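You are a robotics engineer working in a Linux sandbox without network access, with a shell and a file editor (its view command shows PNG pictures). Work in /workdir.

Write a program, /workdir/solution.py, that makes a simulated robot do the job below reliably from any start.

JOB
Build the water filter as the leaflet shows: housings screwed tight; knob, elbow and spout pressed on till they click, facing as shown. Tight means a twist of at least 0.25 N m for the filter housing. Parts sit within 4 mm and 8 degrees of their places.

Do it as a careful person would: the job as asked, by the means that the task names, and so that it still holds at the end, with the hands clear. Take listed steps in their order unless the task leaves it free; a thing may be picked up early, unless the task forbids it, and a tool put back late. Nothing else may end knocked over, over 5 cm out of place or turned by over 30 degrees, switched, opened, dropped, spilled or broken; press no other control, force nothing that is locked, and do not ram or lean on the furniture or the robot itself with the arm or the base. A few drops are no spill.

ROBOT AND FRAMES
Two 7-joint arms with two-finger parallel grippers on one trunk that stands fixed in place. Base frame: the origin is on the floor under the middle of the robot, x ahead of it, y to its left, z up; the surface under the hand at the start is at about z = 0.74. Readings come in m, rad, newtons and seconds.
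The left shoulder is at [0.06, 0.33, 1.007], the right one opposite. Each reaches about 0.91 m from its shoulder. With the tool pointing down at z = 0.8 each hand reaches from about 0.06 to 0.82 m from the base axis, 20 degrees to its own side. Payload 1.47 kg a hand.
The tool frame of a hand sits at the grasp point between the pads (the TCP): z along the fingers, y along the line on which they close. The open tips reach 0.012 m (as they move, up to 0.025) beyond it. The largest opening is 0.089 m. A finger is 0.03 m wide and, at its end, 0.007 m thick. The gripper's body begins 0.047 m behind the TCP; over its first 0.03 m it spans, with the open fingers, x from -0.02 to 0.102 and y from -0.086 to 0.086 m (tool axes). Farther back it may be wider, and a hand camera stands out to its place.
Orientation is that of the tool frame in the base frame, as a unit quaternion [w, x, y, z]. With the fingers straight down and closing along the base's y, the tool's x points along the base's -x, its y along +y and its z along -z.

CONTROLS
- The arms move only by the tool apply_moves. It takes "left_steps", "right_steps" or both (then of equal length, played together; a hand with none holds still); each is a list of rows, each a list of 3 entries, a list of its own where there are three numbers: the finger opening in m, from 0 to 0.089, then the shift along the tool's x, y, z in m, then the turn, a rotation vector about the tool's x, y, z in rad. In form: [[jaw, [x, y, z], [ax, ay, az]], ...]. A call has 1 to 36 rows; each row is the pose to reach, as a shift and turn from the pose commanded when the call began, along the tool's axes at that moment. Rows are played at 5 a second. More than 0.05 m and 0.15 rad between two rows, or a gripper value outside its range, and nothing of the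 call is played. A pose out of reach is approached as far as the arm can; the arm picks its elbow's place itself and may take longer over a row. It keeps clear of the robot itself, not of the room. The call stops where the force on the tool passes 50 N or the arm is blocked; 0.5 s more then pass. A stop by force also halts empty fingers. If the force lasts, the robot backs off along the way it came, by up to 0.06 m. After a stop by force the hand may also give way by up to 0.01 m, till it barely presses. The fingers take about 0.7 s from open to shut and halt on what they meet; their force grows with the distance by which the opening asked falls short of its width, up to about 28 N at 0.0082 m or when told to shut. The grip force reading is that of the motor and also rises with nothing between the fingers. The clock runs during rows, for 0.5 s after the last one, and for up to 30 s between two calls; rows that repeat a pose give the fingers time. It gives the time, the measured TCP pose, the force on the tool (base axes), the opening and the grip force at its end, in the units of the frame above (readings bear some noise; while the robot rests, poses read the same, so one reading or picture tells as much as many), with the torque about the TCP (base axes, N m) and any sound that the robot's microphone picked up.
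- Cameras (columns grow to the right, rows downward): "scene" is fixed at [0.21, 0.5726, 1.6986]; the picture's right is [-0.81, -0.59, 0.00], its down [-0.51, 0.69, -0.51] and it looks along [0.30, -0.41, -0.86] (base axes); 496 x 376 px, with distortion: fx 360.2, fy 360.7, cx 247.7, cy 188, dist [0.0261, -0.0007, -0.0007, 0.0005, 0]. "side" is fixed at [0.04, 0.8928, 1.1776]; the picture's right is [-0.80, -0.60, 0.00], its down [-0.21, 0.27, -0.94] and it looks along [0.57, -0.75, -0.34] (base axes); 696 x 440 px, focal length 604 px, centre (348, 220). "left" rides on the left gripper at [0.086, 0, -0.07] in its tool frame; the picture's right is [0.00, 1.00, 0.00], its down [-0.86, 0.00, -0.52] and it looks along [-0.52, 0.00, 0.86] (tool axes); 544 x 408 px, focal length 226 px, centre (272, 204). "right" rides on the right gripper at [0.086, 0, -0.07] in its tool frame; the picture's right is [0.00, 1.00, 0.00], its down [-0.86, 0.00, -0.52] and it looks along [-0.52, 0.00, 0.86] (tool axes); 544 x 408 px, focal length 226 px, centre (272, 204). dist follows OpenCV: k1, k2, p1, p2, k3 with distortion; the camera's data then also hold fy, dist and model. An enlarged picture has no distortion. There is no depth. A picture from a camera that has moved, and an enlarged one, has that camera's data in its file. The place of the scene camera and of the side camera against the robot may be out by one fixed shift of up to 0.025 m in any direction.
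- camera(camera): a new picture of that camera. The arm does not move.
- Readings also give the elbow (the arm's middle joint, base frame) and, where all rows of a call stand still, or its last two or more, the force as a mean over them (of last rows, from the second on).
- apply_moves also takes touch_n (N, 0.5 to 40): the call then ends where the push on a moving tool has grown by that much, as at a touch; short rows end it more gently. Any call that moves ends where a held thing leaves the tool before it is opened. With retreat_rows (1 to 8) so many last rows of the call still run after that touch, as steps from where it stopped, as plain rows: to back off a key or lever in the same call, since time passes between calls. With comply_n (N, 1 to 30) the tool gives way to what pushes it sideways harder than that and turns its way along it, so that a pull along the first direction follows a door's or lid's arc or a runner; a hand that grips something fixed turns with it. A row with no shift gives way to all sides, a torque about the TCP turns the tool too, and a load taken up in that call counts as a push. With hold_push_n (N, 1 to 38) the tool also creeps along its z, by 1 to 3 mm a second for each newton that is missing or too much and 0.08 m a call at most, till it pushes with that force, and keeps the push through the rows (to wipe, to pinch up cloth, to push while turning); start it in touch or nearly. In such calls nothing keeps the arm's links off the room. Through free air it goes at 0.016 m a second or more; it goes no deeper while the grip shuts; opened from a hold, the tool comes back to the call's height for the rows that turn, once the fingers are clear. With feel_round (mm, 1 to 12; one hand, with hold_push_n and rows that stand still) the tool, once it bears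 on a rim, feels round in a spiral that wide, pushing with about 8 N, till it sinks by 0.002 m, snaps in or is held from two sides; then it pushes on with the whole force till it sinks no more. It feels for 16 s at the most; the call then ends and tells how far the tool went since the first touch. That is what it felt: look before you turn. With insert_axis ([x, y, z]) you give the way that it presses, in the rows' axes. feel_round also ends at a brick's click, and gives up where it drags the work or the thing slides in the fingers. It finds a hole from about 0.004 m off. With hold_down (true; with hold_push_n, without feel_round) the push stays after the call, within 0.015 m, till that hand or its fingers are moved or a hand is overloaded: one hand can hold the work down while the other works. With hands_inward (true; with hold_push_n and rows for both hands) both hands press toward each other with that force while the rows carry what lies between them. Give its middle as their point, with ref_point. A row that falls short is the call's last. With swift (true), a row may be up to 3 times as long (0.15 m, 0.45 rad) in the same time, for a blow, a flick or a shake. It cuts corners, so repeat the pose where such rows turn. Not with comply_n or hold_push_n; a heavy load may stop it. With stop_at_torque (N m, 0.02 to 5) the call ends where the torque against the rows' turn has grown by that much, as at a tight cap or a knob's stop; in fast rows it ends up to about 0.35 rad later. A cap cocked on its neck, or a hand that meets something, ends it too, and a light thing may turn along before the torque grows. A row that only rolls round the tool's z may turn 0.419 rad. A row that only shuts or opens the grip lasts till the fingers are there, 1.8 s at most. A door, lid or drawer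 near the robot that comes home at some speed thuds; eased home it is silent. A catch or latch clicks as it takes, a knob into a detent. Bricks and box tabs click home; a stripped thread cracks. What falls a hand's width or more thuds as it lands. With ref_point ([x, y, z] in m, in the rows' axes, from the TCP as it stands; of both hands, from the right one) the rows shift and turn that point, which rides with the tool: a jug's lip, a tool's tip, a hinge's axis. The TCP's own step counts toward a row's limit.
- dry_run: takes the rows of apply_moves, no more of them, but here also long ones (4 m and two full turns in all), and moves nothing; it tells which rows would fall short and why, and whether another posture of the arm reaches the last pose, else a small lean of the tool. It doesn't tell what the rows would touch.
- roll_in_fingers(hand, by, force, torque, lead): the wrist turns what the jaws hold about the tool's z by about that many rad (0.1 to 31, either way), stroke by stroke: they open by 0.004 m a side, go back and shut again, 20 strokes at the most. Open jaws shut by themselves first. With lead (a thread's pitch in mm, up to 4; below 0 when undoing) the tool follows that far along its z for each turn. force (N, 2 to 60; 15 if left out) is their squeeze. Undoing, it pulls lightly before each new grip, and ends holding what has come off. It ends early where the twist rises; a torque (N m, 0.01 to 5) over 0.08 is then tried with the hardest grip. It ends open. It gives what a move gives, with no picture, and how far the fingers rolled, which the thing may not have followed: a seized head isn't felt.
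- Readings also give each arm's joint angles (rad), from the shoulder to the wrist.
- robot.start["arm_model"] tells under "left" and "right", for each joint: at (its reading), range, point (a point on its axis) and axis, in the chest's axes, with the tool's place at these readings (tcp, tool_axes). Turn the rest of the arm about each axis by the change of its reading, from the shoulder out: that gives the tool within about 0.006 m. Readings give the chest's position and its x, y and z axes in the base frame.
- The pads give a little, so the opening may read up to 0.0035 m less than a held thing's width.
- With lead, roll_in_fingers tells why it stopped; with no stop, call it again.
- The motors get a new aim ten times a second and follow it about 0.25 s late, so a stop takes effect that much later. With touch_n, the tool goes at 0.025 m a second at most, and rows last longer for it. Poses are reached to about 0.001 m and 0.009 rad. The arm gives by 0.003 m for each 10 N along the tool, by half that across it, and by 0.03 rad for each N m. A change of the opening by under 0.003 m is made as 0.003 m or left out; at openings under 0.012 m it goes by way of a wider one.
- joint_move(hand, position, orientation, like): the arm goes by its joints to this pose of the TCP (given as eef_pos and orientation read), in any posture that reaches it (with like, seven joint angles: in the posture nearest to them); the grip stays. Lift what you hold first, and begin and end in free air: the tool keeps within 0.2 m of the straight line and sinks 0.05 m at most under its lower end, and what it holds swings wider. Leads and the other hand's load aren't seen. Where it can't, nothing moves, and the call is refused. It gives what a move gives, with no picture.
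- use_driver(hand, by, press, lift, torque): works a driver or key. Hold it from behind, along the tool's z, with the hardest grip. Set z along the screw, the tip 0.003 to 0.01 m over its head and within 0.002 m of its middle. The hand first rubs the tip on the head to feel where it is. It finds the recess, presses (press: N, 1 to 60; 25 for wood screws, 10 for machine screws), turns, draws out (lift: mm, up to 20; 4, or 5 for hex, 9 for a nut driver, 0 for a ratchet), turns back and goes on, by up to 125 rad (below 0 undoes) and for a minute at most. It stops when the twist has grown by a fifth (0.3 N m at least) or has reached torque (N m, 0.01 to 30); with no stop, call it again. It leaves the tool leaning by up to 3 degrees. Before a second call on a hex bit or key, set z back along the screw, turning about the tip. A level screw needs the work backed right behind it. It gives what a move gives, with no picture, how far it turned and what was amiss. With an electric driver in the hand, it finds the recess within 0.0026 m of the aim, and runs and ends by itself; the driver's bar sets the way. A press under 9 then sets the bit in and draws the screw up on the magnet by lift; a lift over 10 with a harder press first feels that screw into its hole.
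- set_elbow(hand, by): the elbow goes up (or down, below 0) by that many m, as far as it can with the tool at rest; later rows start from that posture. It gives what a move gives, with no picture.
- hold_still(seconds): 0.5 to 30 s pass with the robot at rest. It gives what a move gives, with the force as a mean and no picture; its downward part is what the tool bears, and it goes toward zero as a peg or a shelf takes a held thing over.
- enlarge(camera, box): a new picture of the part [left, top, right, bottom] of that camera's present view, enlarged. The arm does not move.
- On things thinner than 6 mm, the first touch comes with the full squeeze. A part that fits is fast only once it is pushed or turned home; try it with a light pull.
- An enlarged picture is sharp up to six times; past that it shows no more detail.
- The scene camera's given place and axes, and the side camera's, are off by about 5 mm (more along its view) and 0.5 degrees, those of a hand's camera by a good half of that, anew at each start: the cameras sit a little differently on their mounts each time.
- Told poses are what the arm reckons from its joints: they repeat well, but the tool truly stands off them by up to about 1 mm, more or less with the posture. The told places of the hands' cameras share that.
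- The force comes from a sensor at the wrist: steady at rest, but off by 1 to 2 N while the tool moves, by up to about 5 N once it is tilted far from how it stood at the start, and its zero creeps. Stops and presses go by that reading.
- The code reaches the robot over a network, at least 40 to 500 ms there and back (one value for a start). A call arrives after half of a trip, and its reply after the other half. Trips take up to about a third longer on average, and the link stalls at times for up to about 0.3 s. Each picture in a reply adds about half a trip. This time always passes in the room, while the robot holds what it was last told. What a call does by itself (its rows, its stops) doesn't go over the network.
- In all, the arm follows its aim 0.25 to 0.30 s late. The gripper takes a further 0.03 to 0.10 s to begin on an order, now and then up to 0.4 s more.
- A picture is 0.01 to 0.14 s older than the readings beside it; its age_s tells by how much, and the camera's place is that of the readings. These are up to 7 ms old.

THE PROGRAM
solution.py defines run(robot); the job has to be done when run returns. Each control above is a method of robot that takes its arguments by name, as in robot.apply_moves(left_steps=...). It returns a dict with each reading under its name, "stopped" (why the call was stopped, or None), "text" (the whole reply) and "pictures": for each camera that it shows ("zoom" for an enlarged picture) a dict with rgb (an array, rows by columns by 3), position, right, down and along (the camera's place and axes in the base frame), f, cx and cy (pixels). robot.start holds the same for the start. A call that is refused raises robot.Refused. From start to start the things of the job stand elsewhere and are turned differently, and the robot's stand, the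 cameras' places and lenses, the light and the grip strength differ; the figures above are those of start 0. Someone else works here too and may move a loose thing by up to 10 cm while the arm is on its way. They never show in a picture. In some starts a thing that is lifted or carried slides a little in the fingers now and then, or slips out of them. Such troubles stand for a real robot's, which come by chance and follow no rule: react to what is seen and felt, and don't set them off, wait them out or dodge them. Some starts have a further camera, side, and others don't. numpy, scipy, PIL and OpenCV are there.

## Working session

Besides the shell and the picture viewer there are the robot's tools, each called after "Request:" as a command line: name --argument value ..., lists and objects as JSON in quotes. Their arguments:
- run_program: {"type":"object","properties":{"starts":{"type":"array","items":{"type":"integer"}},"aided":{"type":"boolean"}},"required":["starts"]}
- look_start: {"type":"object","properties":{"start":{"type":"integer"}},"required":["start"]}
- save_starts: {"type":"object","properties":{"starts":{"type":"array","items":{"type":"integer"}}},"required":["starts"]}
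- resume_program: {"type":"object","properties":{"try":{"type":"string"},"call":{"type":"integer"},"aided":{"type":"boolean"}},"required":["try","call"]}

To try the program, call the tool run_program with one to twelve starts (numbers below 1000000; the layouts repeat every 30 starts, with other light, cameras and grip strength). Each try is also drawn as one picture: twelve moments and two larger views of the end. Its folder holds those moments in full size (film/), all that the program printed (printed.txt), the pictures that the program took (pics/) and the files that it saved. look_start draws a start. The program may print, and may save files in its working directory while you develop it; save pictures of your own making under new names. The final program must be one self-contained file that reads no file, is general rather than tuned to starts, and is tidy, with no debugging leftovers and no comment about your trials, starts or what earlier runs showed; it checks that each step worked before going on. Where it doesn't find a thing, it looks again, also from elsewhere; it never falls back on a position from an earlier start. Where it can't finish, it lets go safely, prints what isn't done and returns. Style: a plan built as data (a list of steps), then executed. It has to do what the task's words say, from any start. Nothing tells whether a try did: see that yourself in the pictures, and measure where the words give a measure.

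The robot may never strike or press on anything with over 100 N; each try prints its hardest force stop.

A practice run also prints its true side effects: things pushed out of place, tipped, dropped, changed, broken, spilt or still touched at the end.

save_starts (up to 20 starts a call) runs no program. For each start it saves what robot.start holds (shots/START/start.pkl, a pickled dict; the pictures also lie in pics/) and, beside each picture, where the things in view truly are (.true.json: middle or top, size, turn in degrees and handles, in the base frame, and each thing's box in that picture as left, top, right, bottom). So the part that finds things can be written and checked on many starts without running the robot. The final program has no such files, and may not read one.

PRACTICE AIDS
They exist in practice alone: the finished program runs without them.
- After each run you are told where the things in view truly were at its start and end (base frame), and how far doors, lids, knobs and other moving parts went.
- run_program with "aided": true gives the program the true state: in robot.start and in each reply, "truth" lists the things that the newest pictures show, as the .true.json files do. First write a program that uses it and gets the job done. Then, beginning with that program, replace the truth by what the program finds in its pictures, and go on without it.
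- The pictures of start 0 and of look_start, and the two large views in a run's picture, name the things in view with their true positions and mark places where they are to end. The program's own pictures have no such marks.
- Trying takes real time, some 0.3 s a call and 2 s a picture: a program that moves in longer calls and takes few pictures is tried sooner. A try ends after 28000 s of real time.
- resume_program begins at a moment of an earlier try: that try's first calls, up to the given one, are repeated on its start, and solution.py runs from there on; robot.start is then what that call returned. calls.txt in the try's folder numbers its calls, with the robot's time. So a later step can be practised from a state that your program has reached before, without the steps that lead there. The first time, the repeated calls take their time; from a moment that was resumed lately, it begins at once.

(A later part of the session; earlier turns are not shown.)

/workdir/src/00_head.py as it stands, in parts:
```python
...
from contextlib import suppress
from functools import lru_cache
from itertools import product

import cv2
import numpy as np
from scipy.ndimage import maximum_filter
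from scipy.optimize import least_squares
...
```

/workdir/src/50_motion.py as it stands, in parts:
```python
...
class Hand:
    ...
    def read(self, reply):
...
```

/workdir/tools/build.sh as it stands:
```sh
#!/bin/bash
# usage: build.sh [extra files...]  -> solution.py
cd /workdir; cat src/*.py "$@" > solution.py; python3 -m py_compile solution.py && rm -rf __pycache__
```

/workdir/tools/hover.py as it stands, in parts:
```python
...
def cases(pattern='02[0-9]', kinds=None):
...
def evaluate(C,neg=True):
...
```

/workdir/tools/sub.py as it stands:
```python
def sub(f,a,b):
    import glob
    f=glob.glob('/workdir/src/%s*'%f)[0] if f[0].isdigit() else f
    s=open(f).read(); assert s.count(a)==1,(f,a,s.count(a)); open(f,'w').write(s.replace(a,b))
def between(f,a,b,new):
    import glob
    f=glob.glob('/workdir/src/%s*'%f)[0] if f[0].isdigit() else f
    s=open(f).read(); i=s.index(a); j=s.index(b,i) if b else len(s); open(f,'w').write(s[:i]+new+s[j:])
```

```bash
cd /workdir; python3 - <<'E'
exec(open('tools/sub.py').read())
sub('00','from functools import lru_cache\n','from functools import lru_cache\nfrom heapq import heapreplace\n')
sub('00','from scipy.ndimage','from scipy.linalg import circulant\nfrom scipy.ndimage')
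E
(python3 tools/plantest.py 022:33 022:34 022:35 022:36 022:37 022:38 022:39 022:60 021:31 021:32 > /tmp/o0 2>&1 & python3 tools/plantest.py 021:40 021:41 021:42 022:43 021:44 021:45 022:46 021:47 021:48 021:49 > /tmp/o1 2>&1; wait); cat /tmp/o0 /tmp/o1 | grep -v "^ *housing" | cut -c1-200
```

```text
== 022:33 22 moves 44s 
   elbow pro the  33s: r c1.4 w40 p90>yaw-49 lean0 z0.0 [ 0.42 -0.02] ; l c5.6 w40 p-50>yaw20 lean50 z1.0 [0.52 0.18] ; l c2.0 w40 p10>yaw170 lean9 z1.0 [0.52 0.18]
== 022:34 21 moves 24s 
   elbow pro the  20s: l c10.2 w40 p-50>yaw-54 lean50 z1.0 [0.52 0.13] ; r c1.2 w40 p10>yaw-170 lean9 z1.0 [0.52 0.13]
== 022:35 22 moves 34s 
   elbow pro the  22s: r c8.3 w40 p-50>yaw20 lean50 z1.0 [0.52 0.24] ; l c2.2 w40 p10>yaw170 lean9 z1.0 [0.52 0.24]
== 022:36 23 moves 40s 
   elbow pro the  27s: r c0.8 w40 p90>yaw-49 lean0 z0.0 [ 0.41 -0.11] ; l c5.8 w40 p-50>yaw-54 lean50 z1.0 [0.52 0.09] ; r c1.2 w40 p10>yaw-170 lean9 z1.0 [0.52 0.09]
== 022:37 23 moves 48s 
   elbow pro the  34s: r c1.8 w40 p90>yaw-49 lean0 z0.0 [ 0.42 -0.02] ; l c5.4 w40 p-40>yaw20 lean39 z1.0 [0.52 0.19] ; l c2.0 w40 p10>yaw170 lean9 z1.0 [0.52 0.19]
== 022:38 21 moves 28s 
   elbow pro the  23s: r c6.9 w40 p-50>yaw20 lean50 z1.0 [0.52 0.18] ; l c2.0 w40 p10>yaw170 lean9 z1.0 [0.52 0.18]
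== 022:39 21 moves 30s 
   elbow pro the  26s: l c7.4 w40 p-50>yaw-54 lean50 z1.0 [0.52 0.28] ; l c2.1 w40 p10>yaw179 lean9 z1.0 [0.52 0.28]
== 022:60 21 moves 33s 
   elbow pro the  22s: r c7.1 w40 p-50>yaw20 lean50 z1.0 [0.52 0.18] ; l c2.0 w40 p10>yaw170 lean9 z1.0 [0.52 0.18]
== 021:31 21 moves 24s 
   elbow pro the  19s: r c6.6 w40 p-50>yaw5 lean50 z1.0 [0.52 0.09] ; r c1.7 w40 p10>yaw-9 lean9 z1.0 [0.52 0.09]
== 021:32 21 moves 39s 
   elbow pro the  25s: r c7.3 w40 p-50>yaw20 lean50 z1.0 [0.57 0.28] ; l c4.5 w40 p10>yaw-179 lean9 z1.0 [0.57 0.28]
== 021:40 22 moves 34s 
   elbow pro the  28s: r c2.1 w19 p90>yaw-49 lean0 z0.0 [ 0.42 -0.02] ; l c5.6 w40 p-50>yaw-54 lean50 z1.0 [0.52 0.08] ; r c1.2 w40 p10>yaw-170 lean9 z1.0 [0.52 0.08]
== 021:41 22 moves 42s 
   elbow pro the  37s: l c2.0 w19 p-90>yaw180 lean0 z0.0 [ 0.44 -0.01] ; l c5.7 w40 p-50>yaw20 lean50 z1.0 [0.52 0.23] ; l c2.2 w40 p10>yaw170 lean9 z1.0 [0.52 0.23]
== 021:42 22 moves 33s 
   elbow pro the  27s: r c1.4 w40 p90>yaw-49 lean0 z0.0 [ 0.42 -0.11] ; l c5.7 w40 p-50>yaw-54 lean50 z1.0 [0.52 0.09] ; r c1.2 w40 p10>yaw-170 lean9 z1.0 [0.52 0.09]
== 022:43 22 moves 39s 
   elbow pro the  35s: r c1.4 w19 p-90>yaw180 lean0 z0.0 [ 0.44 -0.01] ; l c5.7 w40 p-50>yaw20 lean50 z1.0 [0.52 0.24] ; l c2.2 w40 p10>yaw170 lean9 z1.0 [0.52 0.24]
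== 021:44 22 moves 50s 
   elbow pro the  40s: r c0.9 w40 p-90>yaw130 lean0 z0.0 [ 0.42 -0.11] ; l c5.9 w40 p-50>yaw-54 lean50 z1.0 [0.52 0.29] ; l c2.1 w40 p10>yaw179 lean9 z1.0 [0.52 0.29]
== 021:45 22 moves 35s 
   elbow pro the  30s: r c6.0 w19 p90>yaw-49 lean0 z0.0 [ 0.42 -0.02] ; l c5.8 w40 p-50>yaw-39 lean50 z1.0 [0.57 0.29] ; l c1.8 w40 p10>yaw170 lean9 z1.0 [0.57 0.29]
== 022:46 21 moves 33s 
   elbow pro the  23s: r c6.7 w40 p-50>yaw20 lean50 z1.0 [0.52 0.18] ; l c2.0 w40 p10>yaw170 lean9 z1.0 [0.52 0.18]
== 021:47 20 moves 28s 
   elbow pro the  24s: l c6.0 w40 p-40>yaw20 lean39 z1.0 [0.52 0.23] ; l c2.2 w40 p10>yaw170 lean9 z1.0 [0.52 0.23]
== 021:48 23 moves 48s 
   elbow pro the  37s: r c0.5 w40 p90>yaw-49 lean0 z0.0 [ 0.42 -0.02] ; l c5.6 w40 p-50>yaw20 lean50 z1.0 [0.52 0.18] ; l c2.0 w40 p10>yaw170 lean9 z1.0 [0.52 0.18]
== 021:49 22 moves 32s 
   elbow pro the  28s: r c6.1 w42 p90>yaw-90 lean9 z0.0 [ 0.44 -0.01] ; l c5.4 w40 p-50>yaw-54 lean50 z1.0 [0.52 0.14] ; r c1.2 w40 p10>yaw-170 lean9 z1.0 [0.52 0.14]
```

```bash
cd /workdir; tools/build.sh exp/dbg.py
```

```text
(no output)
```

Request:
run_program --starts '[43,60,37,34,61,62,63,65,66,67,68,69]' --aided true

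```text
start 43: the program ran to its end; ended at 1601 s after 705 calls; force stops 0; side effects: none; picture: runs/023_start43/film.png
truly, at the start (base frame, m): sealing ring middle [0.709, 0.22, 0.762], turned -94.0 degrees; white cartridge middle [0.393, 0.157, 0.777], turned -73.0 degrees; end plug middle [0.365, 0.259, 0.749], turned -170.0 degrees; sealing ring middle [0.703, 0.135, 0.762], turned -94.0 degrees; black cartridge middle [0.65, 0.379, 0.777], turned 115.0 degrees; end plug middle [0.425, 0.072, 0.749], turned -12.0 degrees; sealing ring middle [0.697, 0.051, 0.762], turned -94.0 degrees; blue cartridge middle [0.452, 0.397, 0.777], turned -88.0 degrees; end plug middle [0.602, 0.462, 0.749], turned -7.0 degrees; drip cup middle [0.641, 0.58, 0.75], turned 85.0 degrees; drip grate middle [0.386, 0.557, 0.747], turned 86.0 degrees; filter housing middle [0.392, -0.164, 0.767], turned -26.0 degrees; filter housing middle [0.75, -0.339, 0.767], turned -152.0 degrees; filter housing middle [0.359, -0.284, 0.767], turned 30.0 degrees; tap knob middle [0.423, -0.008, 0.749], turned -127.0 degrees; inlet elbow middle [0.578, -0.103, 0.748], turned -82.0 degrees
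truly, at the end (base frame, m): sealing ring middle [0.588, 0.22, 0.774], turned -43.0 degrees; white cartridge middle [0.588, 0.219, 0.809], turned -57.0 degrees; end plug middle [0.589, 0.049, 0.847], turned -155.0 degrees; sealing ring middle [0.589, 0.135, 0.774], turned -49.0 degrees; black cartridge middle [0.588, 0.135, 0.809], turned 101.0 degrees; end plug middle [0.588, 0.219, 0.847], turned 4.0 degrees; sealing ring middle [0.588, 0.05, 0.774], turned 140.0 degrees; blue cartridge middle [0.589, 0.05, 0.809], turned -133.0 degrees; end plug middle [0.588, 0.134, 0.847], turned -37.0 degrees; drip cup middle [0.529, -0.031, 0.782], turned 37.0 degrees; drip grate middle [0.529, -0.032, 0.793], turned 12.0 degrees; filter housing middle [0.589, 0.135, 0.825], turned -144.0 degrees; filter housing middle [0.588, 0.22, 0.825], turned -130.0 degrees; filter housing middle [0.589, 0.05, 0.825], turned -102.0 degrees; tap knob middle [0.518, 0.049, 0.786], turned 54.0 degrees; inlet elbow middle [0.517, 0.245, 0.795], turned -90.0 degrees
/workdir/runs/023_start43
The water filter is built.

start 60: the program ran to its end; ended at 1697 s after 728 calls; force stops 0; side effects: none; picture: runs/023_start60/film.png
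truly, at the start (base frame, m): sealing ring middle [0.717, 0.11, 0.762], turned -94.0 degrees; white cartridge middle [0.474, 0.524, 0.777], turned 176.0 degrees; end plug middle [0.429, 0.315, 0.749], turned 124.0 degrees; sealing ring middle [0.711, 0.025, 0.762], turned -94.0 degrees; black cartridge middle [0.638, 0.265, 0.777], turned -27.0 degrees; end plug middle [0.43, 0.169, 0.749], turned 24.0 degrees; sealing ring middle [0.705, -0.059, 0.762], turned -94.0 degrees; blue cartridge middle [0.56, 0.388, 0.777], turned 143.0 degrees; end plug middle [0.752, 0.371, 0.749], turned -52.0 degrees; drip cup middle [0.831, 0.449, 0.75], turned 58.0 degrees; drip grate middle [0.601, 0.532, 0.747], turned 105.0 degrees; filter housing middle [0.525, -0.185, 0.789], turned -90.0 degrees; filter housing middle [0.351, -0.035, 0.767], turned 85.0 degrees; filter housing middle [0.329, -0.184, 0.767], turned -130.0 degrees; tap knob middle [0.765, -0.244, 0.749], turned 132.0 degrees; inlet elbow middle [0.449, -0.351, 0.748], turned -37.0 degrees
truly, at the end (base frame, m): sealing ring middle [0.59, 0.171, 0.774], turned -61.0 degrees; white cartridge middle [0.59, 0.17, 0.809], turned 132.0 degrees; end plug middle [0.589, 0.084, 0.847], turned 94.0 degrees; sealing ring middle [0.589, 0.001, 0.774], turned -133.0 degrees; black cartridge middle [0.589, 0.085, 0.809], turned -42.0 degrees; end plug middle [0.59, 0.169, 0.847], turned 39.0 degrees; sealing ring middle [0.589, 0.084, 0.774], turned -152.0 degrees; blue cartridge middle [0.589, 0.0, 0.809], turned 114.0 degrees; end plug middle [0.589, 0.0, 0.847], turned -52.0 degrees; drip cup middle [0.528, -0.08, 0.782], turned 30.0 degrees; drip grate middle [0.528, -0.08, 0.793], turned 45.0 degrees; filter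 housing middle [0.59, 0.17, 0.825], turned -88.0 degrees; filter housing middle [0.59, 0.085, 0.825], turned -141.0 degrees; filter housing middle [0.59, 0.0, 0.825], turned -162.0 degrees; tap knob middle [0.519, 0.0, 0.786], turned 58.0 degrees; inlet elbow middle [0.518, 0.195, 0.795], turned -87.0 degrees
/workdir/runs/023_start60
housing screwed onto the: the filter housing slipped out of the fingers
elbow pressed into the i: the inlet elbow slipped out of the fingers
The water filter is built.

start 37: the program ran to its end; ended at 1676 s after 709 calls; force stops 0; side effects: none; picture: runs/023_start37/film.png
truly, at the start (base frame, m): sealing ring middle [0.703, 0.096, 0.762], turned -91.0 degrees; white cartridge middle [0.515, 0.325, 0.777], turned 95.0 degrees; end plug middle [0.714, 0.206, 0.749], turned -9.0 degrees; sealing ring middle [0.701, 0.011, 0.762], turned -91.0 degrees; black cartridge middle [0.544, 0.499, 0.777], turned -115.0 degrees; end plug middle [0.623, 0.497, 0.749], turned 150.0 degrees; sealing ring middle [0.699, -0.074, 0.762], turned -91.0 degrees; blue cartridge middle [0.344, 0.293, 0.777], turned 37.0 degrees; end plug middle [0.548, 0.403, 0.749], turned 125.0 degrees; drip cup middle [0.606, 0.326, 0.75], turned -96.0 degrees; drip grate middle [0.381, 0.162, 0.747], turned 2.0 degrees; filter housing middle [0.313, -0.262, 0.767], turned -127.0 degrees; filter housing middle [0.506, -0.201, 0.767], turned -67.0 degrees; filter housing middle [0.4, -0.442, 0.767], turned 17.0 degrees; tap knob middle [0.817, -0.194, 0.749], turned -128.0 degrees; inlet elbow middle [0.692, -0.201, 0.76], turned 72.0 degrees
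truly, at the end (base frame, m): sealing ring middle [0.59, 0.17, 0.774], turned 159.0 degrees; white cartridge middle [0.589, 0.17, 0.809], turned 78.0 degrees; end plug middle [0.589, 0.17, 0.847], turned -8.0 degrees; sealing ring middle [0.59, 0.001, 0.774], turned 163.0 degrees; black cartridge middle [0.59, 0.085, 0.809], turned -160.0 degrees; end plug middle [0.589, 0.0, 0.847], turned 103.0 degrees; sealing ring middle [0.59, 0.086, 0.774], turned -165.0 degrees; blue cartridge middle [0.589, 0.0, 0.809], turned 68.0 degrees; end plug middle [0.589, 0.085, 0.847], turned 91.0 degrees; drip cup middle [0.529, -0.08, 0.782], turned -126.0 degrees; drip grate middle [0.528, -0.08, 0.793], turned -13.0 degrees; filter housing middle [0.59, 0.085, 0.825], turned 76.0 degrees; filter housing middle [0.59, 0.0, 0.825], turned -7.0 degrees; filter housing middle [0.59, 0.17, 0.825], turned -127.0 degrees; tap knob middle [0.519, 0.0, 0.786], turned -83.0 degrees; inlet elbow middle [0.519, 0.196, 0.795], turned -90.0 degrees
/workdir/runs/023_start37
The water filter is built.

start 34: the program ran to its end; ended at 1636 s after 682 calls; force stops 0; side effects: none; picture: runs/023_start34/film.png
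truly, at the start (base frame, m): sealing ring middle [0.7, 0.034, 0.762], turned -90.0 degrees; white cartridge middle [0.773, 0.45, 0.777], turned -1.0 degrees; end plug middle [0.686, 0.26, 0.749], turned -145.0 degrees; sealing ring middle [0.7, -0.051, 0.762], turned -90.0 degrees; black cartridge middle [0.398, 0.341, 0.777], turned -147.0 degrees; end plug middle [0.644, 0.474, 0.749], turned 92.0 degrees; sealing ring middle [0.701, -0.136, 0.762], turned -90.0 degrees; blue cartridge middle [0.429, 0.071, 0.777], turned -6.0 degrees; end plug middle [0.745, 0.127, 0.749], turned 38.0 degrees; drip cup middle [0.623, 0.329, 0.75], turned -10.0 degrees; drip grate middle [0.345, 0.09, 0.747], turned 135.0 degrees; filter housing middle [0.388, -0.232, 0.767], turned -114.0 degrees; filter housing middle [0.39, -0.061, 0.767], turned -67.0 degrees; filter housing middle [0.367, -0.401, 0.767], turned 142.0 degrees; tap knob middle [0.735, -0.217, 0.749], turned -75.0 degrees; inlet elbow middle [0.592, -0.285, 0.76], turned -168.0 degrees
truly, at the end (base frame, m): sealing ring middle [0.589, -0.049, 0.774], turned -50.0 degrees; white cartridge middle [0.59, 0.12, 0.809], turned 12.0 degrees; end plug middle [0.589, 0.119, 0.847], turned -162.0 degrees; sealing ring middle [0.591, 0.035, 0.774], turned -31.0 degrees; black cartridge middle [0.59, 0.035, 0.809], turned -12.0 degrees; end plug middle [0.59, 0.035, 0.847], turned 136.0 degrees; sealing ring middle [0.59, 0.12, 0.774], turned -134.0 degrees; blue cartridge middle [0.589, -0.05, 0.809], turned 158.0 degrees; end plug middle [0.589, -0.05, 0.847], turned 23.0 degrees; drip cup middle [0.528, -0.13, 0.782], turned -40.0 degrees; drip grate middle [0.528, -0.13, 0.793], turned -75.0 degrees; filter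 housing middle [0.589, 0.035, 0.825], turned -133.0 degrees; filter housing middle [0.59, 0.12, 0.825], turned -140.0 degrees; filter housing middle [0.589, -0.05, 0.825], turned 99.0 degrees; tap knob middle [0.518, -0.05, 0.786], turned -150.0 degrees; inlet elbow middle [0.519, 0.146, 0.795], turned -90.0 degrees
/workdir/runs/023_start34
The water filter is built.

start 61: the program ran to its end; ended at 1758 s after 756 calls; force stops 0; side effects: none; picture: runs/023_start61/film.png
truly, at the start (base frame, m): sealing ring middle [0.743, 0.065, 0.762], turned -91.0 degrees; white cartridge middle [0.347, 0.234, 0.777], turned -57.0 degrees; end plug middle [0.693, 0.209, 0.749], turned -163.0 degrees; sealing ring middle [0.742, -0.02, 0.762], turned -91.0 degrees; black cartridge middle [0.752, 0.295, 0.777], turned -139.0 degrees; end plug middle [0.633, 0.396, 0.749], turned -72.0 degrees; sealing ring middle [0.742, -0.105, 0.762], turned -91.0 degrees; blue cartridge middle [0.453, 0.379, 0.777], turned 69.0 degrees; end plug middle [0.608, 0.204, 0.749], turned 66.0 degrees; drip cup middle [0.534, 0.303, 0.75], turned -17.0 degrees; drip grate middle [0.526, 0.2, 0.747], turned -97.0 degrees; filter housing middle [0.551, -0.514, 0.767], turned 179.0 degrees; filter housing middle [0.304, -0.363, 0.767], turned -90.0 degrees; filter housing middle [0.418, -0.343, 0.767], turned -81.0 degrees; tap knob middle [0.712, -0.227, 0.749], turned 21.0 degrees; inlet elbow middle [0.426, -0.076, 0.748], turned -66.0 degrees
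truly, at the end (base frame, m): sealing ring middle [0.589, 0.071, 0.774], turned -27.0 degrees; white cartridge middle [0.59, 0.07, 0.809], turned 17.0 degrees; end plug middle [0.589, -0.015, 0.847], turned -177.0 degrees; sealing ring middle [0.589, -0.099, 0.774], turned 8.0 degrees; black cartridge middle [0.589, -0.015, 0.809], turned -139.0 degrees; end plug middle [0.589, -0.101, 0.847], turned 137.0 degrees; sealing ring middle [0.589, -0.015, 0.774], turned -30.0 degrees; blue cartridge middle [0.589, -0.1, 0.809], turned -131.0 degrees; end plug middle [0.59, 0.07, 0.847], turned 80.0 degrees; drip cup middle [0.529, -0.181, 0.782], turned -63.0 degrees; drip grate middle [0.529, -0.182, 0.793], turned 151.0 degrees; filter housing middle [0.59, 0.07, 0.825], turned 24.0 degrees; filter housing middle [0.589, -0.1, 0.825], turned -113.0 degrees; filter housing middle [0.59, -0.015, 0.825], turned -143.0 degrees; tap knob middle [0.518, -0.1, 0.786], turned 52.0 degrees; inlet elbow middle [0.519, 0.096, 0.795], turned -90.0 degrees
/workdir/runs/023_start61
blue cartridge into the : the blue cartridge slipped out of the fingers
plug into the black cart: the end plug did not come between the fingers
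plug into the blue cartr: the end plug slipped out of the fingers
spout pressed into the o: the spout faces the wrong way
The water filter is built.

start 62: the program ran to its end; ended at 1933 s after 745 calls; force stops 0; side effects: none; picture: runs/023_start62/film.png
truly, at the start (base frame, m): sealing ring middle [0.755, 0.263, 0.762], turned -88.0 degrees; white cartridge middle [0.407, 0.552, 0.777], turned 6.0 degrees; end plug middle [0.422, 0.393, 0.749], turned -151.0 degrees; sealing ring middle [0.758, 0.178, 0.762], turned -88.0 degrees; black cartridge middle [0.707, 0.559, 0.777], turned 94.0 degrees; end plug middle [0.595, 0.372, 0.749], turned 98.0 degrees; sealing ring middle [0.761, 0.093, 0.762], turned -88.0 degrees; blue cartridge middle [0.538, 0.547, 0.777], turned -118.0 degrees; end plug middle [0.51, 0.473, 0.749], turned 147.0 degrees; drip cup middle [0.766, 0.416, 0.75], turned 75.0 degrees; drip grate middle [0.785, 0.534, 0.747], turned 150.0 degrees; filter housing middle [0.588, -0.098, 0.767], turned -91.0 degrees; filter housing middle [0.378, -0.124, 0.767], turned -69.0 degrees; filter housing middle [0.496, -0.107, 0.767], turned 108.0 degrees; tap knob middle [0.79, -0.085, 0.749], turned 24.0 degrees; inlet elbow middle [0.637, -0.278, 0.748], turned -79.0 degrees
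truly, at the end (base frame, m): sealing ring middle [0.641, 0.271, 0.774], turned -136.0 degrees; white cartridge middle [0.641, 0.27, 0.809], turned -39.0 degrees; end plug middle [0.641, 0.185, 0.847], turned 179.0 degrees; sealing ring middle [0.64, 0.186, 0.774], turned -14.0 degrees; black cartridge middle [0.64, 0.185, 0.809], turned 94.0 degrees; end plug middle [0.641, 0.27, 0.847], turned 51.0 degrees; sealing ring middle [0.639, 0.101, 0.774], turned 179.0 degrees; blue cartridge middle [0.64, 0.1, 0.809], turned -162.0 degrees; end plug middle [0.64, 0.1, 0.847], turned 102.0 degrees; drip cup middle [0.579, 0.02, 0.782], turned 60.0 degrees; drip grate middle [0.58, 0.019, 0.793], turned 150.0 degrees; filter housing middle [0.64, 0.1, 0.825], turned -140.0 degrees; filter housing middle [0.64, 0.185, 0.825], turned -125.0 degrees; filter housing middle [0.641, 0.27, 0.825], turned -125.0 degrees; tap knob middle [0.569, 0.1, 0.786], turned 68.0 degrees; inlet elbow middle [0.57, 0.296, 0.795], turned -89.0 degrees
/workdir/runs/023_start62
The water filter is built.

start 63: the program ran to its end; ended at 1577 s after 660 calls; force stops 0; side effects: none; picture: runs/023_start63/film.png
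truly, at the start (base frame, m): sealing ring middle [0.709, 0.132, 0.762], turned -88.0 degrees; white cartridge middle [0.538, 0.283, 0.777], turned 51.0 degrees; end plug middle [0.59, 0.4, 0.749], turned 114.0 degrees; sealing ring middle [0.712, 0.047, 0.762], turned -88.0 degrees; black cartridge middle [0.839, 0.448, 0.777], turned 147.0 degrees; end plug middle [0.477, 0.38, 0.749], turned -17.0 degrees; sealing ring middle [0.714, -0.038, 0.762], turned -88.0 degrees; blue cartridge middle [0.426, 0.031, 0.777], turned 86.0 degrees; end plug middle [0.548, 0.495, 0.749], turned -10.0 degrees; drip cup middle [0.699, 0.261, 0.75], turned 117.0 degrees; drip grate middle [0.703, 0.43, 0.747], turned -165.0 degrees; filter housing middle [0.463, -0.312, 0.767], turned 2.0 degrees; filter housing middle [0.461, -0.22, 0.767], turned -14.0 degrees; filter housing middle [0.624, -0.438, 0.767], turned 58.0 degrees; tap knob middle [0.335, -0.007, 0.749], turned 137.0 degrees; inlet elbow middle [0.692, -0.421, 0.748], turned 47.0 degrees
truly, at the end (base frame, m): sealing ring middle [0.591, 0.169, 0.774], turned 180.0 degrees; white cartridge middle [0.59, 0.169, 0.809], turned 51.0 degrees; end plug middle [0.59, 0.169, 0.847], turned 99.0 degrees; sealing ring middle [0.591, 0.085, 0.774], turned 177.0 degrees; black cartridge middle [0.589, 0.085, 0.809], turned 163.0 degrees; end plug middle [0.589, 0.084, 0.847], turned -44.0 degrees; sealing ring middle [0.589, 0.001, 0.774], turned 32.0 degrees; blue cartridge middle [0.59, 0.0, 0.809], turned 101.0 degrees; end plug middle [0.589, 0.0, 0.847], turned -55.0 degrees; drip cup middle [0.528, -0.08, 0.782], turned 87.0 degrees; drip grate middle [0.527, -0.08, 0.793], turned 156.0 degrees; filter housing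 middle [0.589, 0.0, 0.825], turned 24.0 degrees; filter housing middle [0.59, 0.085, 0.825], turned -142.0 degrees; filter housing middle [0.59, 0.17, 0.825], turned -124.0 degrees; tap knob middle [0.518, 0.0, 0.786], turned -119.0 degrees; inlet elbow middle [0.519, 0.195, 0.795], turned -91.0 degrees
/workdir/runs/023_start63
The water filter is built.

start 65: the program ran to its end; ended at 1677 s after 744 calls; force stops 0; side effects: none; picture: runs/023_start65/film.png
truly, at the start (base frame, m): sealing ring middle [0.702, 0.243, 0.762], turned -88.0 degrees; white cartridge middle [0.583, 0.525, 0.777], turned -120.0 degrees; end plug middle [0.62, 0.354, 0.749], turned -96.0 degrees; sealing ring middle [0.705, 0.158, 0.762], turned -88.0 degrees; black cartridge middle [0.556, 0.383, 0.777], turned -89.0 degrees; end plug middle [0.517, 0.45, 0.749], turned 178.0 degrees; sealing ring middle [0.709, 0.073, 0.762], turned -88.0 degrees; blue cartridge middle [0.819, 0.44, 0.777], turned -66.0 degrees; end plug middle [0.413, 0.238, 0.749], turned 82.0 degrees; drip cup middle [0.702, 0.403, 0.75], turned 106.0 degrees; drip grate middle [0.467, 0.371, 0.747], turned -21.0 degrees; filter housing middle [0.548, -0.166, 0.767], turned -30.0 degrees; filter housing middle [0.335, -0.146, 0.767], turned -48.0 degrees; filter housing middle [0.531, -0.331, 0.767], turned 148.0 degrees; tap knob middle [0.815, -0.172, 0.749], turned 48.0 degrees; inlet elbow middle [0.412, -0.325, 0.748], turned 47.0 degrees
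truly, at the end (base frame, m): sealing ring middle [0.589, 0.22, 0.774], turned -76.0 degrees; white cartridge middle [0.589, 0.221, 0.809], turned -151.0 degrees; end plug middle [0.588, 0.051, 0.847], turned -144.0 degrees; sealing ring middle [0.588, 0.137, 0.774], turned -30.0 degrees; black cartridge middle [0.589, 0.135, 0.809], turned -104.0 degrees; end plug middle [0.589, 0.135, 0.847], turned 149.0 degrees; sealing ring middle [0.588, 0.05, 0.774], turned -18.0 degrees; blue cartridge middle [0.588, 0.051, 0.809], turned -51.0 degrees; end plug middle [0.589, 0.221, 0.847], turned 81.0 degrees; drip cup middle [0.527, -0.029, 0.782], turned 75.0 degrees; drip grate middle [0.527, -0.028, 0.793], turned -67.0 degrees; filter housing middle [0.588, 0.05, 0.825], turned -145.0 degrees; filter housing middle [0.589, 0.22, 0.825], turned -126.0 degrees; filter housing middle [0.589, 0.135, 0.825], turned -127.0 degrees; tap knob middle [0.517, 0.051, 0.786], turned 72.0 degrees; inlet elbow middle [0.519, 0.246, 0.795], turned -91.0 degrees
/workdir/runs/023_start65
plug into the white cart: the end plug did not come between the fingers
housing screwed onto the: the right hand cannot reach its place
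The water filter is built.

start 66: the program ran to its end; ended at 1865 s after 772 calls; force stops 0; side effects: none; picture: runs/023_start66/film.png
truly, at the start (base frame, m): sealing ring middle [0.721, 0.033, 0.762], turned -94.0 degrees; white cartridge middle [0.774, 0.197, 0.777], turned 152.0 degrees; end plug middle [0.387, 0.382, 0.749], turned -176.0 degrees; sealing ring middle [0.715, -0.052, 0.762], turned -94.0 degrees; black cartridge middle [0.636, 0.197, 0.777], turned -84.0 degrees; end plug middle [0.426, 0.089, 0.749], turned -163.0 degrees; sealing ring middle [0.709, -0.137, 0.762], turned -94.0 degrees; blue cartridge middle [0.56, 0.28, 0.777], turned 83.0 degrees; end plug middle [0.524, 0.22, 0.749], turned -64.0 degrees; drip cup middle [0.66, 0.317, 0.75], turned 152.0 degrees; drip grate middle [0.416, 0.252, 0.747], turned 106.0 degrees; filter housing middle [0.708, -0.496, 0.767], turned -98.0 degrees; filter housing middle [0.43, -0.032, 0.767], turned 10.0 degrees; filter housing middle [0.493, -0.357, 0.767], turned 110.0 degrees; tap knob middle [0.766, -0.363, 0.749], turned 14.0 degrees; inlet elbow middle [0.453, -0.269, 0.748], turned 85.0 degrees
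truly, at the end (base frame, m): sealing ring middle [0.589, -0.1, 0.774], turned -76.0 degrees; white cartridge middle [0.59, 0.07, 0.809], turned -164.0 degrees; end plug middle [0.589, -0.1, 0.847], turned -119.0 degrees; sealing ring middle [0.59, -0.016, 0.774], turned -155.0 degrees; black cartridge middle [0.59, -0.016, 0.809], turned -95.0 degrees; end plug middle [0.59, -0.016, 0.847], turned -164.0 degrees; sealing ring middle [0.59, 0.07, 0.774], turned -158.0 degrees; blue cartridge middle [0.589, -0.1, 0.809], turned -37.0 degrees; end plug middle [0.59, 0.07, 0.847], turned -79.0 degrees; drip cup middle [0.529, -0.18, 0.782], turned 106.0 degrees; drip grate middle [0.529, -0.18, 0.793], turned 152.0 degrees; filter housing middle [0.59, -0.015, 0.825], turned -103.0 degrees; filter housing middle [0.589, -0.1, 0.825], turned -120.0 degrees; filter housing middle [0.59, 0.07, 0.825], turned -142.0 degrees; tap knob middle [0.518, -0.1, 0.786], turned -171.0 degrees; inlet elbow middle [0.519, 0.095, 0.795], turned -91.0 degrees
/workdir/runs/023_start66
housing screwed onto the: the filter housing slipped out of the fingers
knob pressed onto the va: the tap knob slipped out of the fingers
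grate onto the cup: the drip grate slipped out of the fingers
The water filter is built.

start 67: the program ran to its end; ended at 1776 s after 790 calls; force stops 0; side effects: none; picture: runs/023_start67/film.png
truly, at the start (base frame, m): sealing ring middle [0.703, 0.096, 0.762], turned -91.0 degrees; white cartridge middle [0.515, 0.325, 0.777], turned 95.0 degrees; end plug middle [0.714, 0.206, 0.749], turned -9.0 degrees; sealing ring middle [0.701, 0.011, 0.762], turned -91.0 degrees; black cartridge middle [0.544, 0.499, 0.777], turned -115.0 degrees; end plug middle [0.623, 0.497, 0.749], turned 150.0 degrees; sealing ring middle [0.699, -0.074, 0.762], turned -91.0 degrees; blue cartridge middle [0.344, 0.293, 0.777], turned 37.0 degrees; end plug middle [0.548, 0.403, 0.749], turned 125.0 degrees; drip cup middle [0.606, 0.326, 0.75], turned -96.0 degrees; drip grate middle [0.381, 0.162, 0.747], turned 2.0 degrees; filter housing middle [0.313, -0.262, 0.767], turned -127.0 degrees; filter housing middle [0.506, -0.201, 0.767], turned -67.0 degrees; filter housing middle [0.4, -0.442, 0.767], turned 17.0 degrees; tap knob middle [0.817, -0.194, 0.749], turned -128.0 degrees; inlet elbow middle [0.692, -0.201, 0.76], turned 72.0 degrees
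truly, at the end (base frame, m): sealing ring middle [0.59, 0.171, 0.774], turned -178.0 degrees; white cartridge middle [0.59, 0.169, 0.809], turned 78.0 degrees; end plug middle [0.59, 0.169, 0.847], turned -8.0 degrees; sealing ring middle [0.589, 0.0, 0.774], turned -164.0 degrees; black cartridge middle [0.59, 0.084, 0.809], turned -160.0 degrees; end plug middle [0.59, 0.0, 0.847], turned 103.0 degrees; sealing ring middle [0.59, 0.085, 0.774], turned -151.0 degrees; blue cartridge middle [0.589, 0.0, 0.809], turned 68.0 degrees; end plug middle [0.59, 0.084, 0.847], turned 96.0 degrees; drip cup middle [0.529, -0.081, 0.782], turned -125.0 degrees; drip grate middle [0.528, -0.081, 0.793], turned -15.0 degrees; filter housing middle [0.59, 0.085, 0.825], turned 78.0 degrees; filter housing middle [0.589, 0.0, 0.825], turned 145.0 degrees; filter housing middle [0.59, 0.17, 0.825], turned -138.0 degrees; tap knob middle [0.518, 0.0, 0.786], turned -84.0 degrees; inlet elbow middle [0.519, 0.195, 0.795], turned -91.0 degrees
/workdir/runs/023_start67
housing screwed onto the: the filter housing did not come between the fingers
elbow pressed into the i: the inlet elbow slipped out of the fingers
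The water filter is built.

start 68: the program ran to its end; ended at 1534 s after 623 calls; force stops 0; side effects: none; picture: runs/023_start68/film.png
truly, at the start (base frame, m): sealing ring middle [0.723, 0.14, 0.762], turned -91.0 degrees; white cartridge middle [0.596, 0.389, 0.777], turned -75.0 degrees; end plug middle [0.765, 0.432, 0.749], turned 90.0 degrees; sealing ring middle [0.721, 0.055, 0.762], turned -91.0 degrees; black cartridge middle [0.369, 0.389, 0.777], turned -177.0 degrees; end plug middle [0.807, 0.35, 0.749], turned -21.0 degrees; sealing ring middle [0.719, -0.03, 0.762], turned -91.0 degrees; blue cartridge middle [0.386, 0.154, 0.777], turned 14.0 degrees; end plug middle [0.547, 0.459, 0.749], turned -126.0 degrees; drip cup middle [0.701, 0.268, 0.75], turned 94.0 degrees; drip grate middle [0.696, 0.348, 0.747], turned 4.0 degrees; filter housing middle [0.32, -0.264, 0.767], turned 129.0 degrees; filter housing middle [0.476, -0.286, 0.789], turned -77.0 degrees; filter housing middle [0.393, -0.386, 0.767], turned -31.0 degrees; tap knob middle [0.523, -0.181, 0.749], turned -102.0 degrees; inlet elbow middle [0.421, -0.127, 0.748], turned 60.0 degrees
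truly, at the end (base frame, m): sealing ring middle [0.59, 0.17, 0.774], turned -143.0 degrees; white cartridge middle [0.59, 0.17, 0.809], turned -90.0 degrees; end plug middle [0.59, 0.086, 0.847], turned 122.0 degrees; sealing ring middle [0.589, 0.086, 0.774], turned 150.0 degrees; black cartridge middle [0.59, 0.086, 0.809], turned -176.0 degrees; end plug middle [0.591, 0.001, 0.847], turned 9.0 degrees; sealing ring middle [0.591, 0.0, 0.774], turned 15.0 degrees; blue cartridge middle [0.59, 0.001, 0.809], turned 15.0 degrees; end plug middle [0.589, 0.17, 0.847], turned -156.0 degrees; drip cup middle [0.529, -0.08, 0.782], turned 86.0 degrees; drip grate middle [0.529, -0.08, 0.793], turned -42.0 degrees; filter housing middle [0.59, 0.085, 0.825], turned 23.0 degrees; filter housing middle [0.59, 0.17, 0.825], turned -30.0 degrees; filter housing middle [0.59, 0.0, 0.825], turned 23.0 degrees; tap knob middle [0.519, 0.0, 0.786], turned 2.0 degrees; inlet elbow middle [0.519, 0.195, 0.795], turned -90.0 degrees
/workdir/runs/023_start68
The water filter is built.

start 69: the program ran to its end; ended at 1530 s after 667 calls; force stops 0; side effects: none; picture: runs/023_start69/film.png
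truly, at the start (base frame, m): sealing ring middle [0.722, 0.273, 0.762], turned -90.0 degrees; white cartridge middle [0.736, 0.498, 0.777], turned 92.0 degrees; end plug middle [0.433, 0.469, 0.749], turned 167.0 degrees; sealing ring middle [0.722, 0.188, 0.762], turned -90.0 degrees; black cartridge middle [0.502, 0.568, 0.777], turned -149.0 degrees; end plug middle [0.517, 0.411, 0.749], turned 72.0 degrees; sealing ring middle [0.722, 0.103, 0.762], turned -90.0 degrees; blue cartridge middle [0.841, 0.48, 0.777], turned 100.0 degrees; end plug middle [0.589, 0.394, 0.749], turned -106.0 degrees; drip cup middle [0.658, 0.47, 0.75], turned -132.0 degrees; drip grate middle [0.626, 0.553, 0.747], turned 89.0 degrees; filter housing middle [0.498, -0.121, 0.767], turned 174.0 degrees; filter housing middle [0.514, -0.294, 0.767], turned 30.0 degrees; filter housing middle [0.804, -0.165, 0.767], turned -110.0 degrees; tap knob middle [0.691, -0.31, 0.749], turned -75.0 degrees; inlet elbow middle [0.53, -0.19, 0.748], turned -86.0 degrees
truly, at the end (base frame, m): sealing ring middle [0.59, 0.27, 0.774], turned 170.0 degrees; white cartridge middle [0.59, 0.269, 0.809], turned 92.0 degrees; end plug middle [0.59, 0.099, 0.847], turned 123.0 degrees; sealing ring middle [0.59, 0.186, 0.774], turned -180.0 degrees; black cartridge middle [0.59, 0.184, 0.809], turned 165.0 degrees; end plug middle [0.591, 0.184, 0.847], turned 42.0 degrees; sealing ring middle [0.589, 0.1, 0.774], turned -12.0 degrees; blue cartridge middle [0.59, 0.099, 0.809], turned -135.0 degrees; end plug middle [0.591, 0.27, 0.847], turned -180.0 degrees; drip cup middle [0.529, 0.019, 0.782], turned -178.0 degrees; drip grate middle [0.529, 0.019, 0.793], turned 43.0 degrees; filter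 housing middle [0.591, 0.27, 0.825], turned -126.0 degrees; filter housing middle [0.59, 0.1, 0.825], turned -143.0 degrees; filter housing middle [0.59, 0.185, 0.825], turned -140.0 degrees; tap knob middle [0.519, 0.1, 0.786], turned -60.0 degrees; inlet elbow middle [0.52, 0.295, 0.795], turned -90.0 degrees
/workdir/runs/023_start69
blue cartridge into the : the blue cartridge slipped out of the fingers
The water filter is built.
```

```bash
cd /workdir; wc -l src/*; ls runs | tail -15; for d in runs/023_*; do echo $d; grep -a "SIGHT spout" $d/log.txt | tail -2 | cut -c1-200; grep -a PRINT $d/log.txt | cut -c1-200; done
```

```text
    31 src/00_head.py
   203 src/10_geometry.py
    30 src/20_hand_model.py
   117 src/30_parts.py
   248 src/40_vision.py
   187 src/45_finding.py
   179 src/47_scene.py
   223 src/50_motion.py
   240 src/60_planning.py
   381 src/70_handling.py
   261 src/80_steps.py
  2100 total
022_start60
022_start73
022_start76
023_start34
023_start37
023_start43
023_start60
023_start61
023_start62
023_start63
023_start65
023_start66
023_start67
023_start68
023_start69
runs/023_start34
[596 1563s] SIGHT spout 0.5032157753850712 [ 0.6206 -0.3378  0.768 ] yaw 0.8
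[628 1622s] SIGHT spout 0.4193568552132509 [ 0.598  -0.1301  0.789 ] yaw -0.6
[635 1635s] PRINT The water filter is built.
runs/023_start37
[623 1603s] SIGHT spout 0.49865938913410174 [ 0.6511 -0.2997  0.768 ] yaw -3.7
[654 1661s] SIGHT spout 0.5941409757313055 [ 0.5993 -0.0796  0.789 ] yaw 2.1
[661 1676s] PRINT The water filter is built.
runs/023_start43
[620 1530s] SIGHT spout 0.5674020252897023 [ 0.6865 -0.2277  0.768 ] yaw -5.9
[654 1590s] SIGHT spout 0.5293499295438848 [ 0.5993 -0.0285  0.789 ] yaw 1.3
[661 1601s] PRINT The water filter is built.
runs/023_start60
[633 1633s] SIGHT spout 0.5099340060762756 [ 0.6257 -0.2677  0.768 ] yaw 4.3
[665 1687s] SIGHT spout 0.5228295127345006 [ 0.5991 -0.0808  0.789 ] yaw 1.1
[362 874s] PRINT housing screwed onto the: the filter housing slipped out of the fingers
[511 1334s] PRINT elbow pressed into the i: the inlet elbow slipped out of the fingers
[672 1697s] PRINT The water filter is built.
runs/023_start61
[668 1691s] SIGHT spout 0.6185629567893589 [ 0.5989 -0.1801  0.789 ] yaw 14.6
[699 1745s] SIGHT spout 0.5763653711583488 [ 0.5981 -0.1806  0.789 ] yaw 1.4
[199 420s] PRINT blue cartridge into the : the blue cartridge slipped out of the fingers
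[256 534s] PRINT plug into the black cart: the end plug did not come between the fingers
[294 605s] PRINT plug into the blue cartr: the end plug slipped out of the fingers
[659 1674s] PRINT spout pressed into the o: the spout faces the wrong way
[706 1758s] PRINT The water filter is built.
runs/023_start62
[652 1847s] SIGHT spout 0.4674928587705364 [ 0.6963 -0.1836  0.768 ] yaw 6.8
[686 1913s] SIGHT spout 0.49084167189448985 [0.6499 0.0195 0.789 ] yaw 0.3
[694 1933s] PRINT The water filter is built.
runs/023_start63
[575 1505s] SIGHT spout 0.4358282356516598 [ 0.6241 -0.2713  0.768 ] yaw 10.6
[607 1564s] SIGHT spout 0.5582465099529871 [ 0.5977 -0.0809  0.789 ] yaw -1.0
[614 1577s] PRINT The water filter is built.
runs/023_start65
[650 1607s] SIGHT spout 0.5072238255127657 [ 0.6602 -0.2349  0.768 ] yaw -0.4
[683 1664s] SIGHT spout 0.57280575575554 [ 0.5977 -0.0287  0.789 ] yaw 0.0
[222 436s] PRINT plug into the white cart: the end plug did not come between the fingers
[361 807s] PRINT housing screwed onto the: the right hand cannot reach its place
[690 1677s] PRINT The water filter is built.
runs/023_start66
[679 1793s] SIGHT spout 0.5412625418898109 [ 0.6472 -0.3653  0.768 ] yaw -10.0
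[709 1851s] SIGHT spout 0.5885854631882229 [ 0.5986 -0.1814  0.789 ] yaw 0.4
[401 1063s] PRINT housing screwed onto the: the filter housing slipped out of the fingers
[480 1349s] PRINT knob pressed onto the va: the tap knob slipped out of the fingers
[639 1714s] PRINT grate onto the cup: the drip grate slipped out of the fingers
[716 1865s] PRINT The water filter is built.
runs/023_start67
[698 1712s] SIGHT spout 0.49241705326489627 [ 0.6516 -0.2984  0.768 ] yaw -2.4
[728 1763s] SIGHT spout 0.5332047901283148 [ 0.5994 -0.0798  0.789 ] yaw 0.1
[452 1088s] PRINT housing screwed onto the: the filter housing did not come between the fingers
[574 1432s] PRINT elbow pressed into the i: the inlet elbow slipped out of the fingers
[735 1776s] PRINT The water filter is built.
runs/023_start68
[540 1456s] SIGHT spout 0.3853080342089816 [ 0.6605 -0.2612  0.768 ] yaw 9.8
[574 1520s] SIGHT spout 0.42815653907878504 [ 0.6009 -0.0779  0.789 ] yaw 0.8
[581 1534s] PRINT The water filter is built.
runs/023_start69
[580 1455s] SIGHT spout 0.5217934479676338 [ 0.66   -0.1862  0.768 ] yaw -0.3
[612 1512s] SIGHT spout 0.4917979416951292 [0.5994 0.0199 0.789 ] yaw 3.2
[193 377s] PRINT blue cartridge into the : the blue cartridge slipped out of the fingers
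[620 1530s] PRINT The water filter is built.
```

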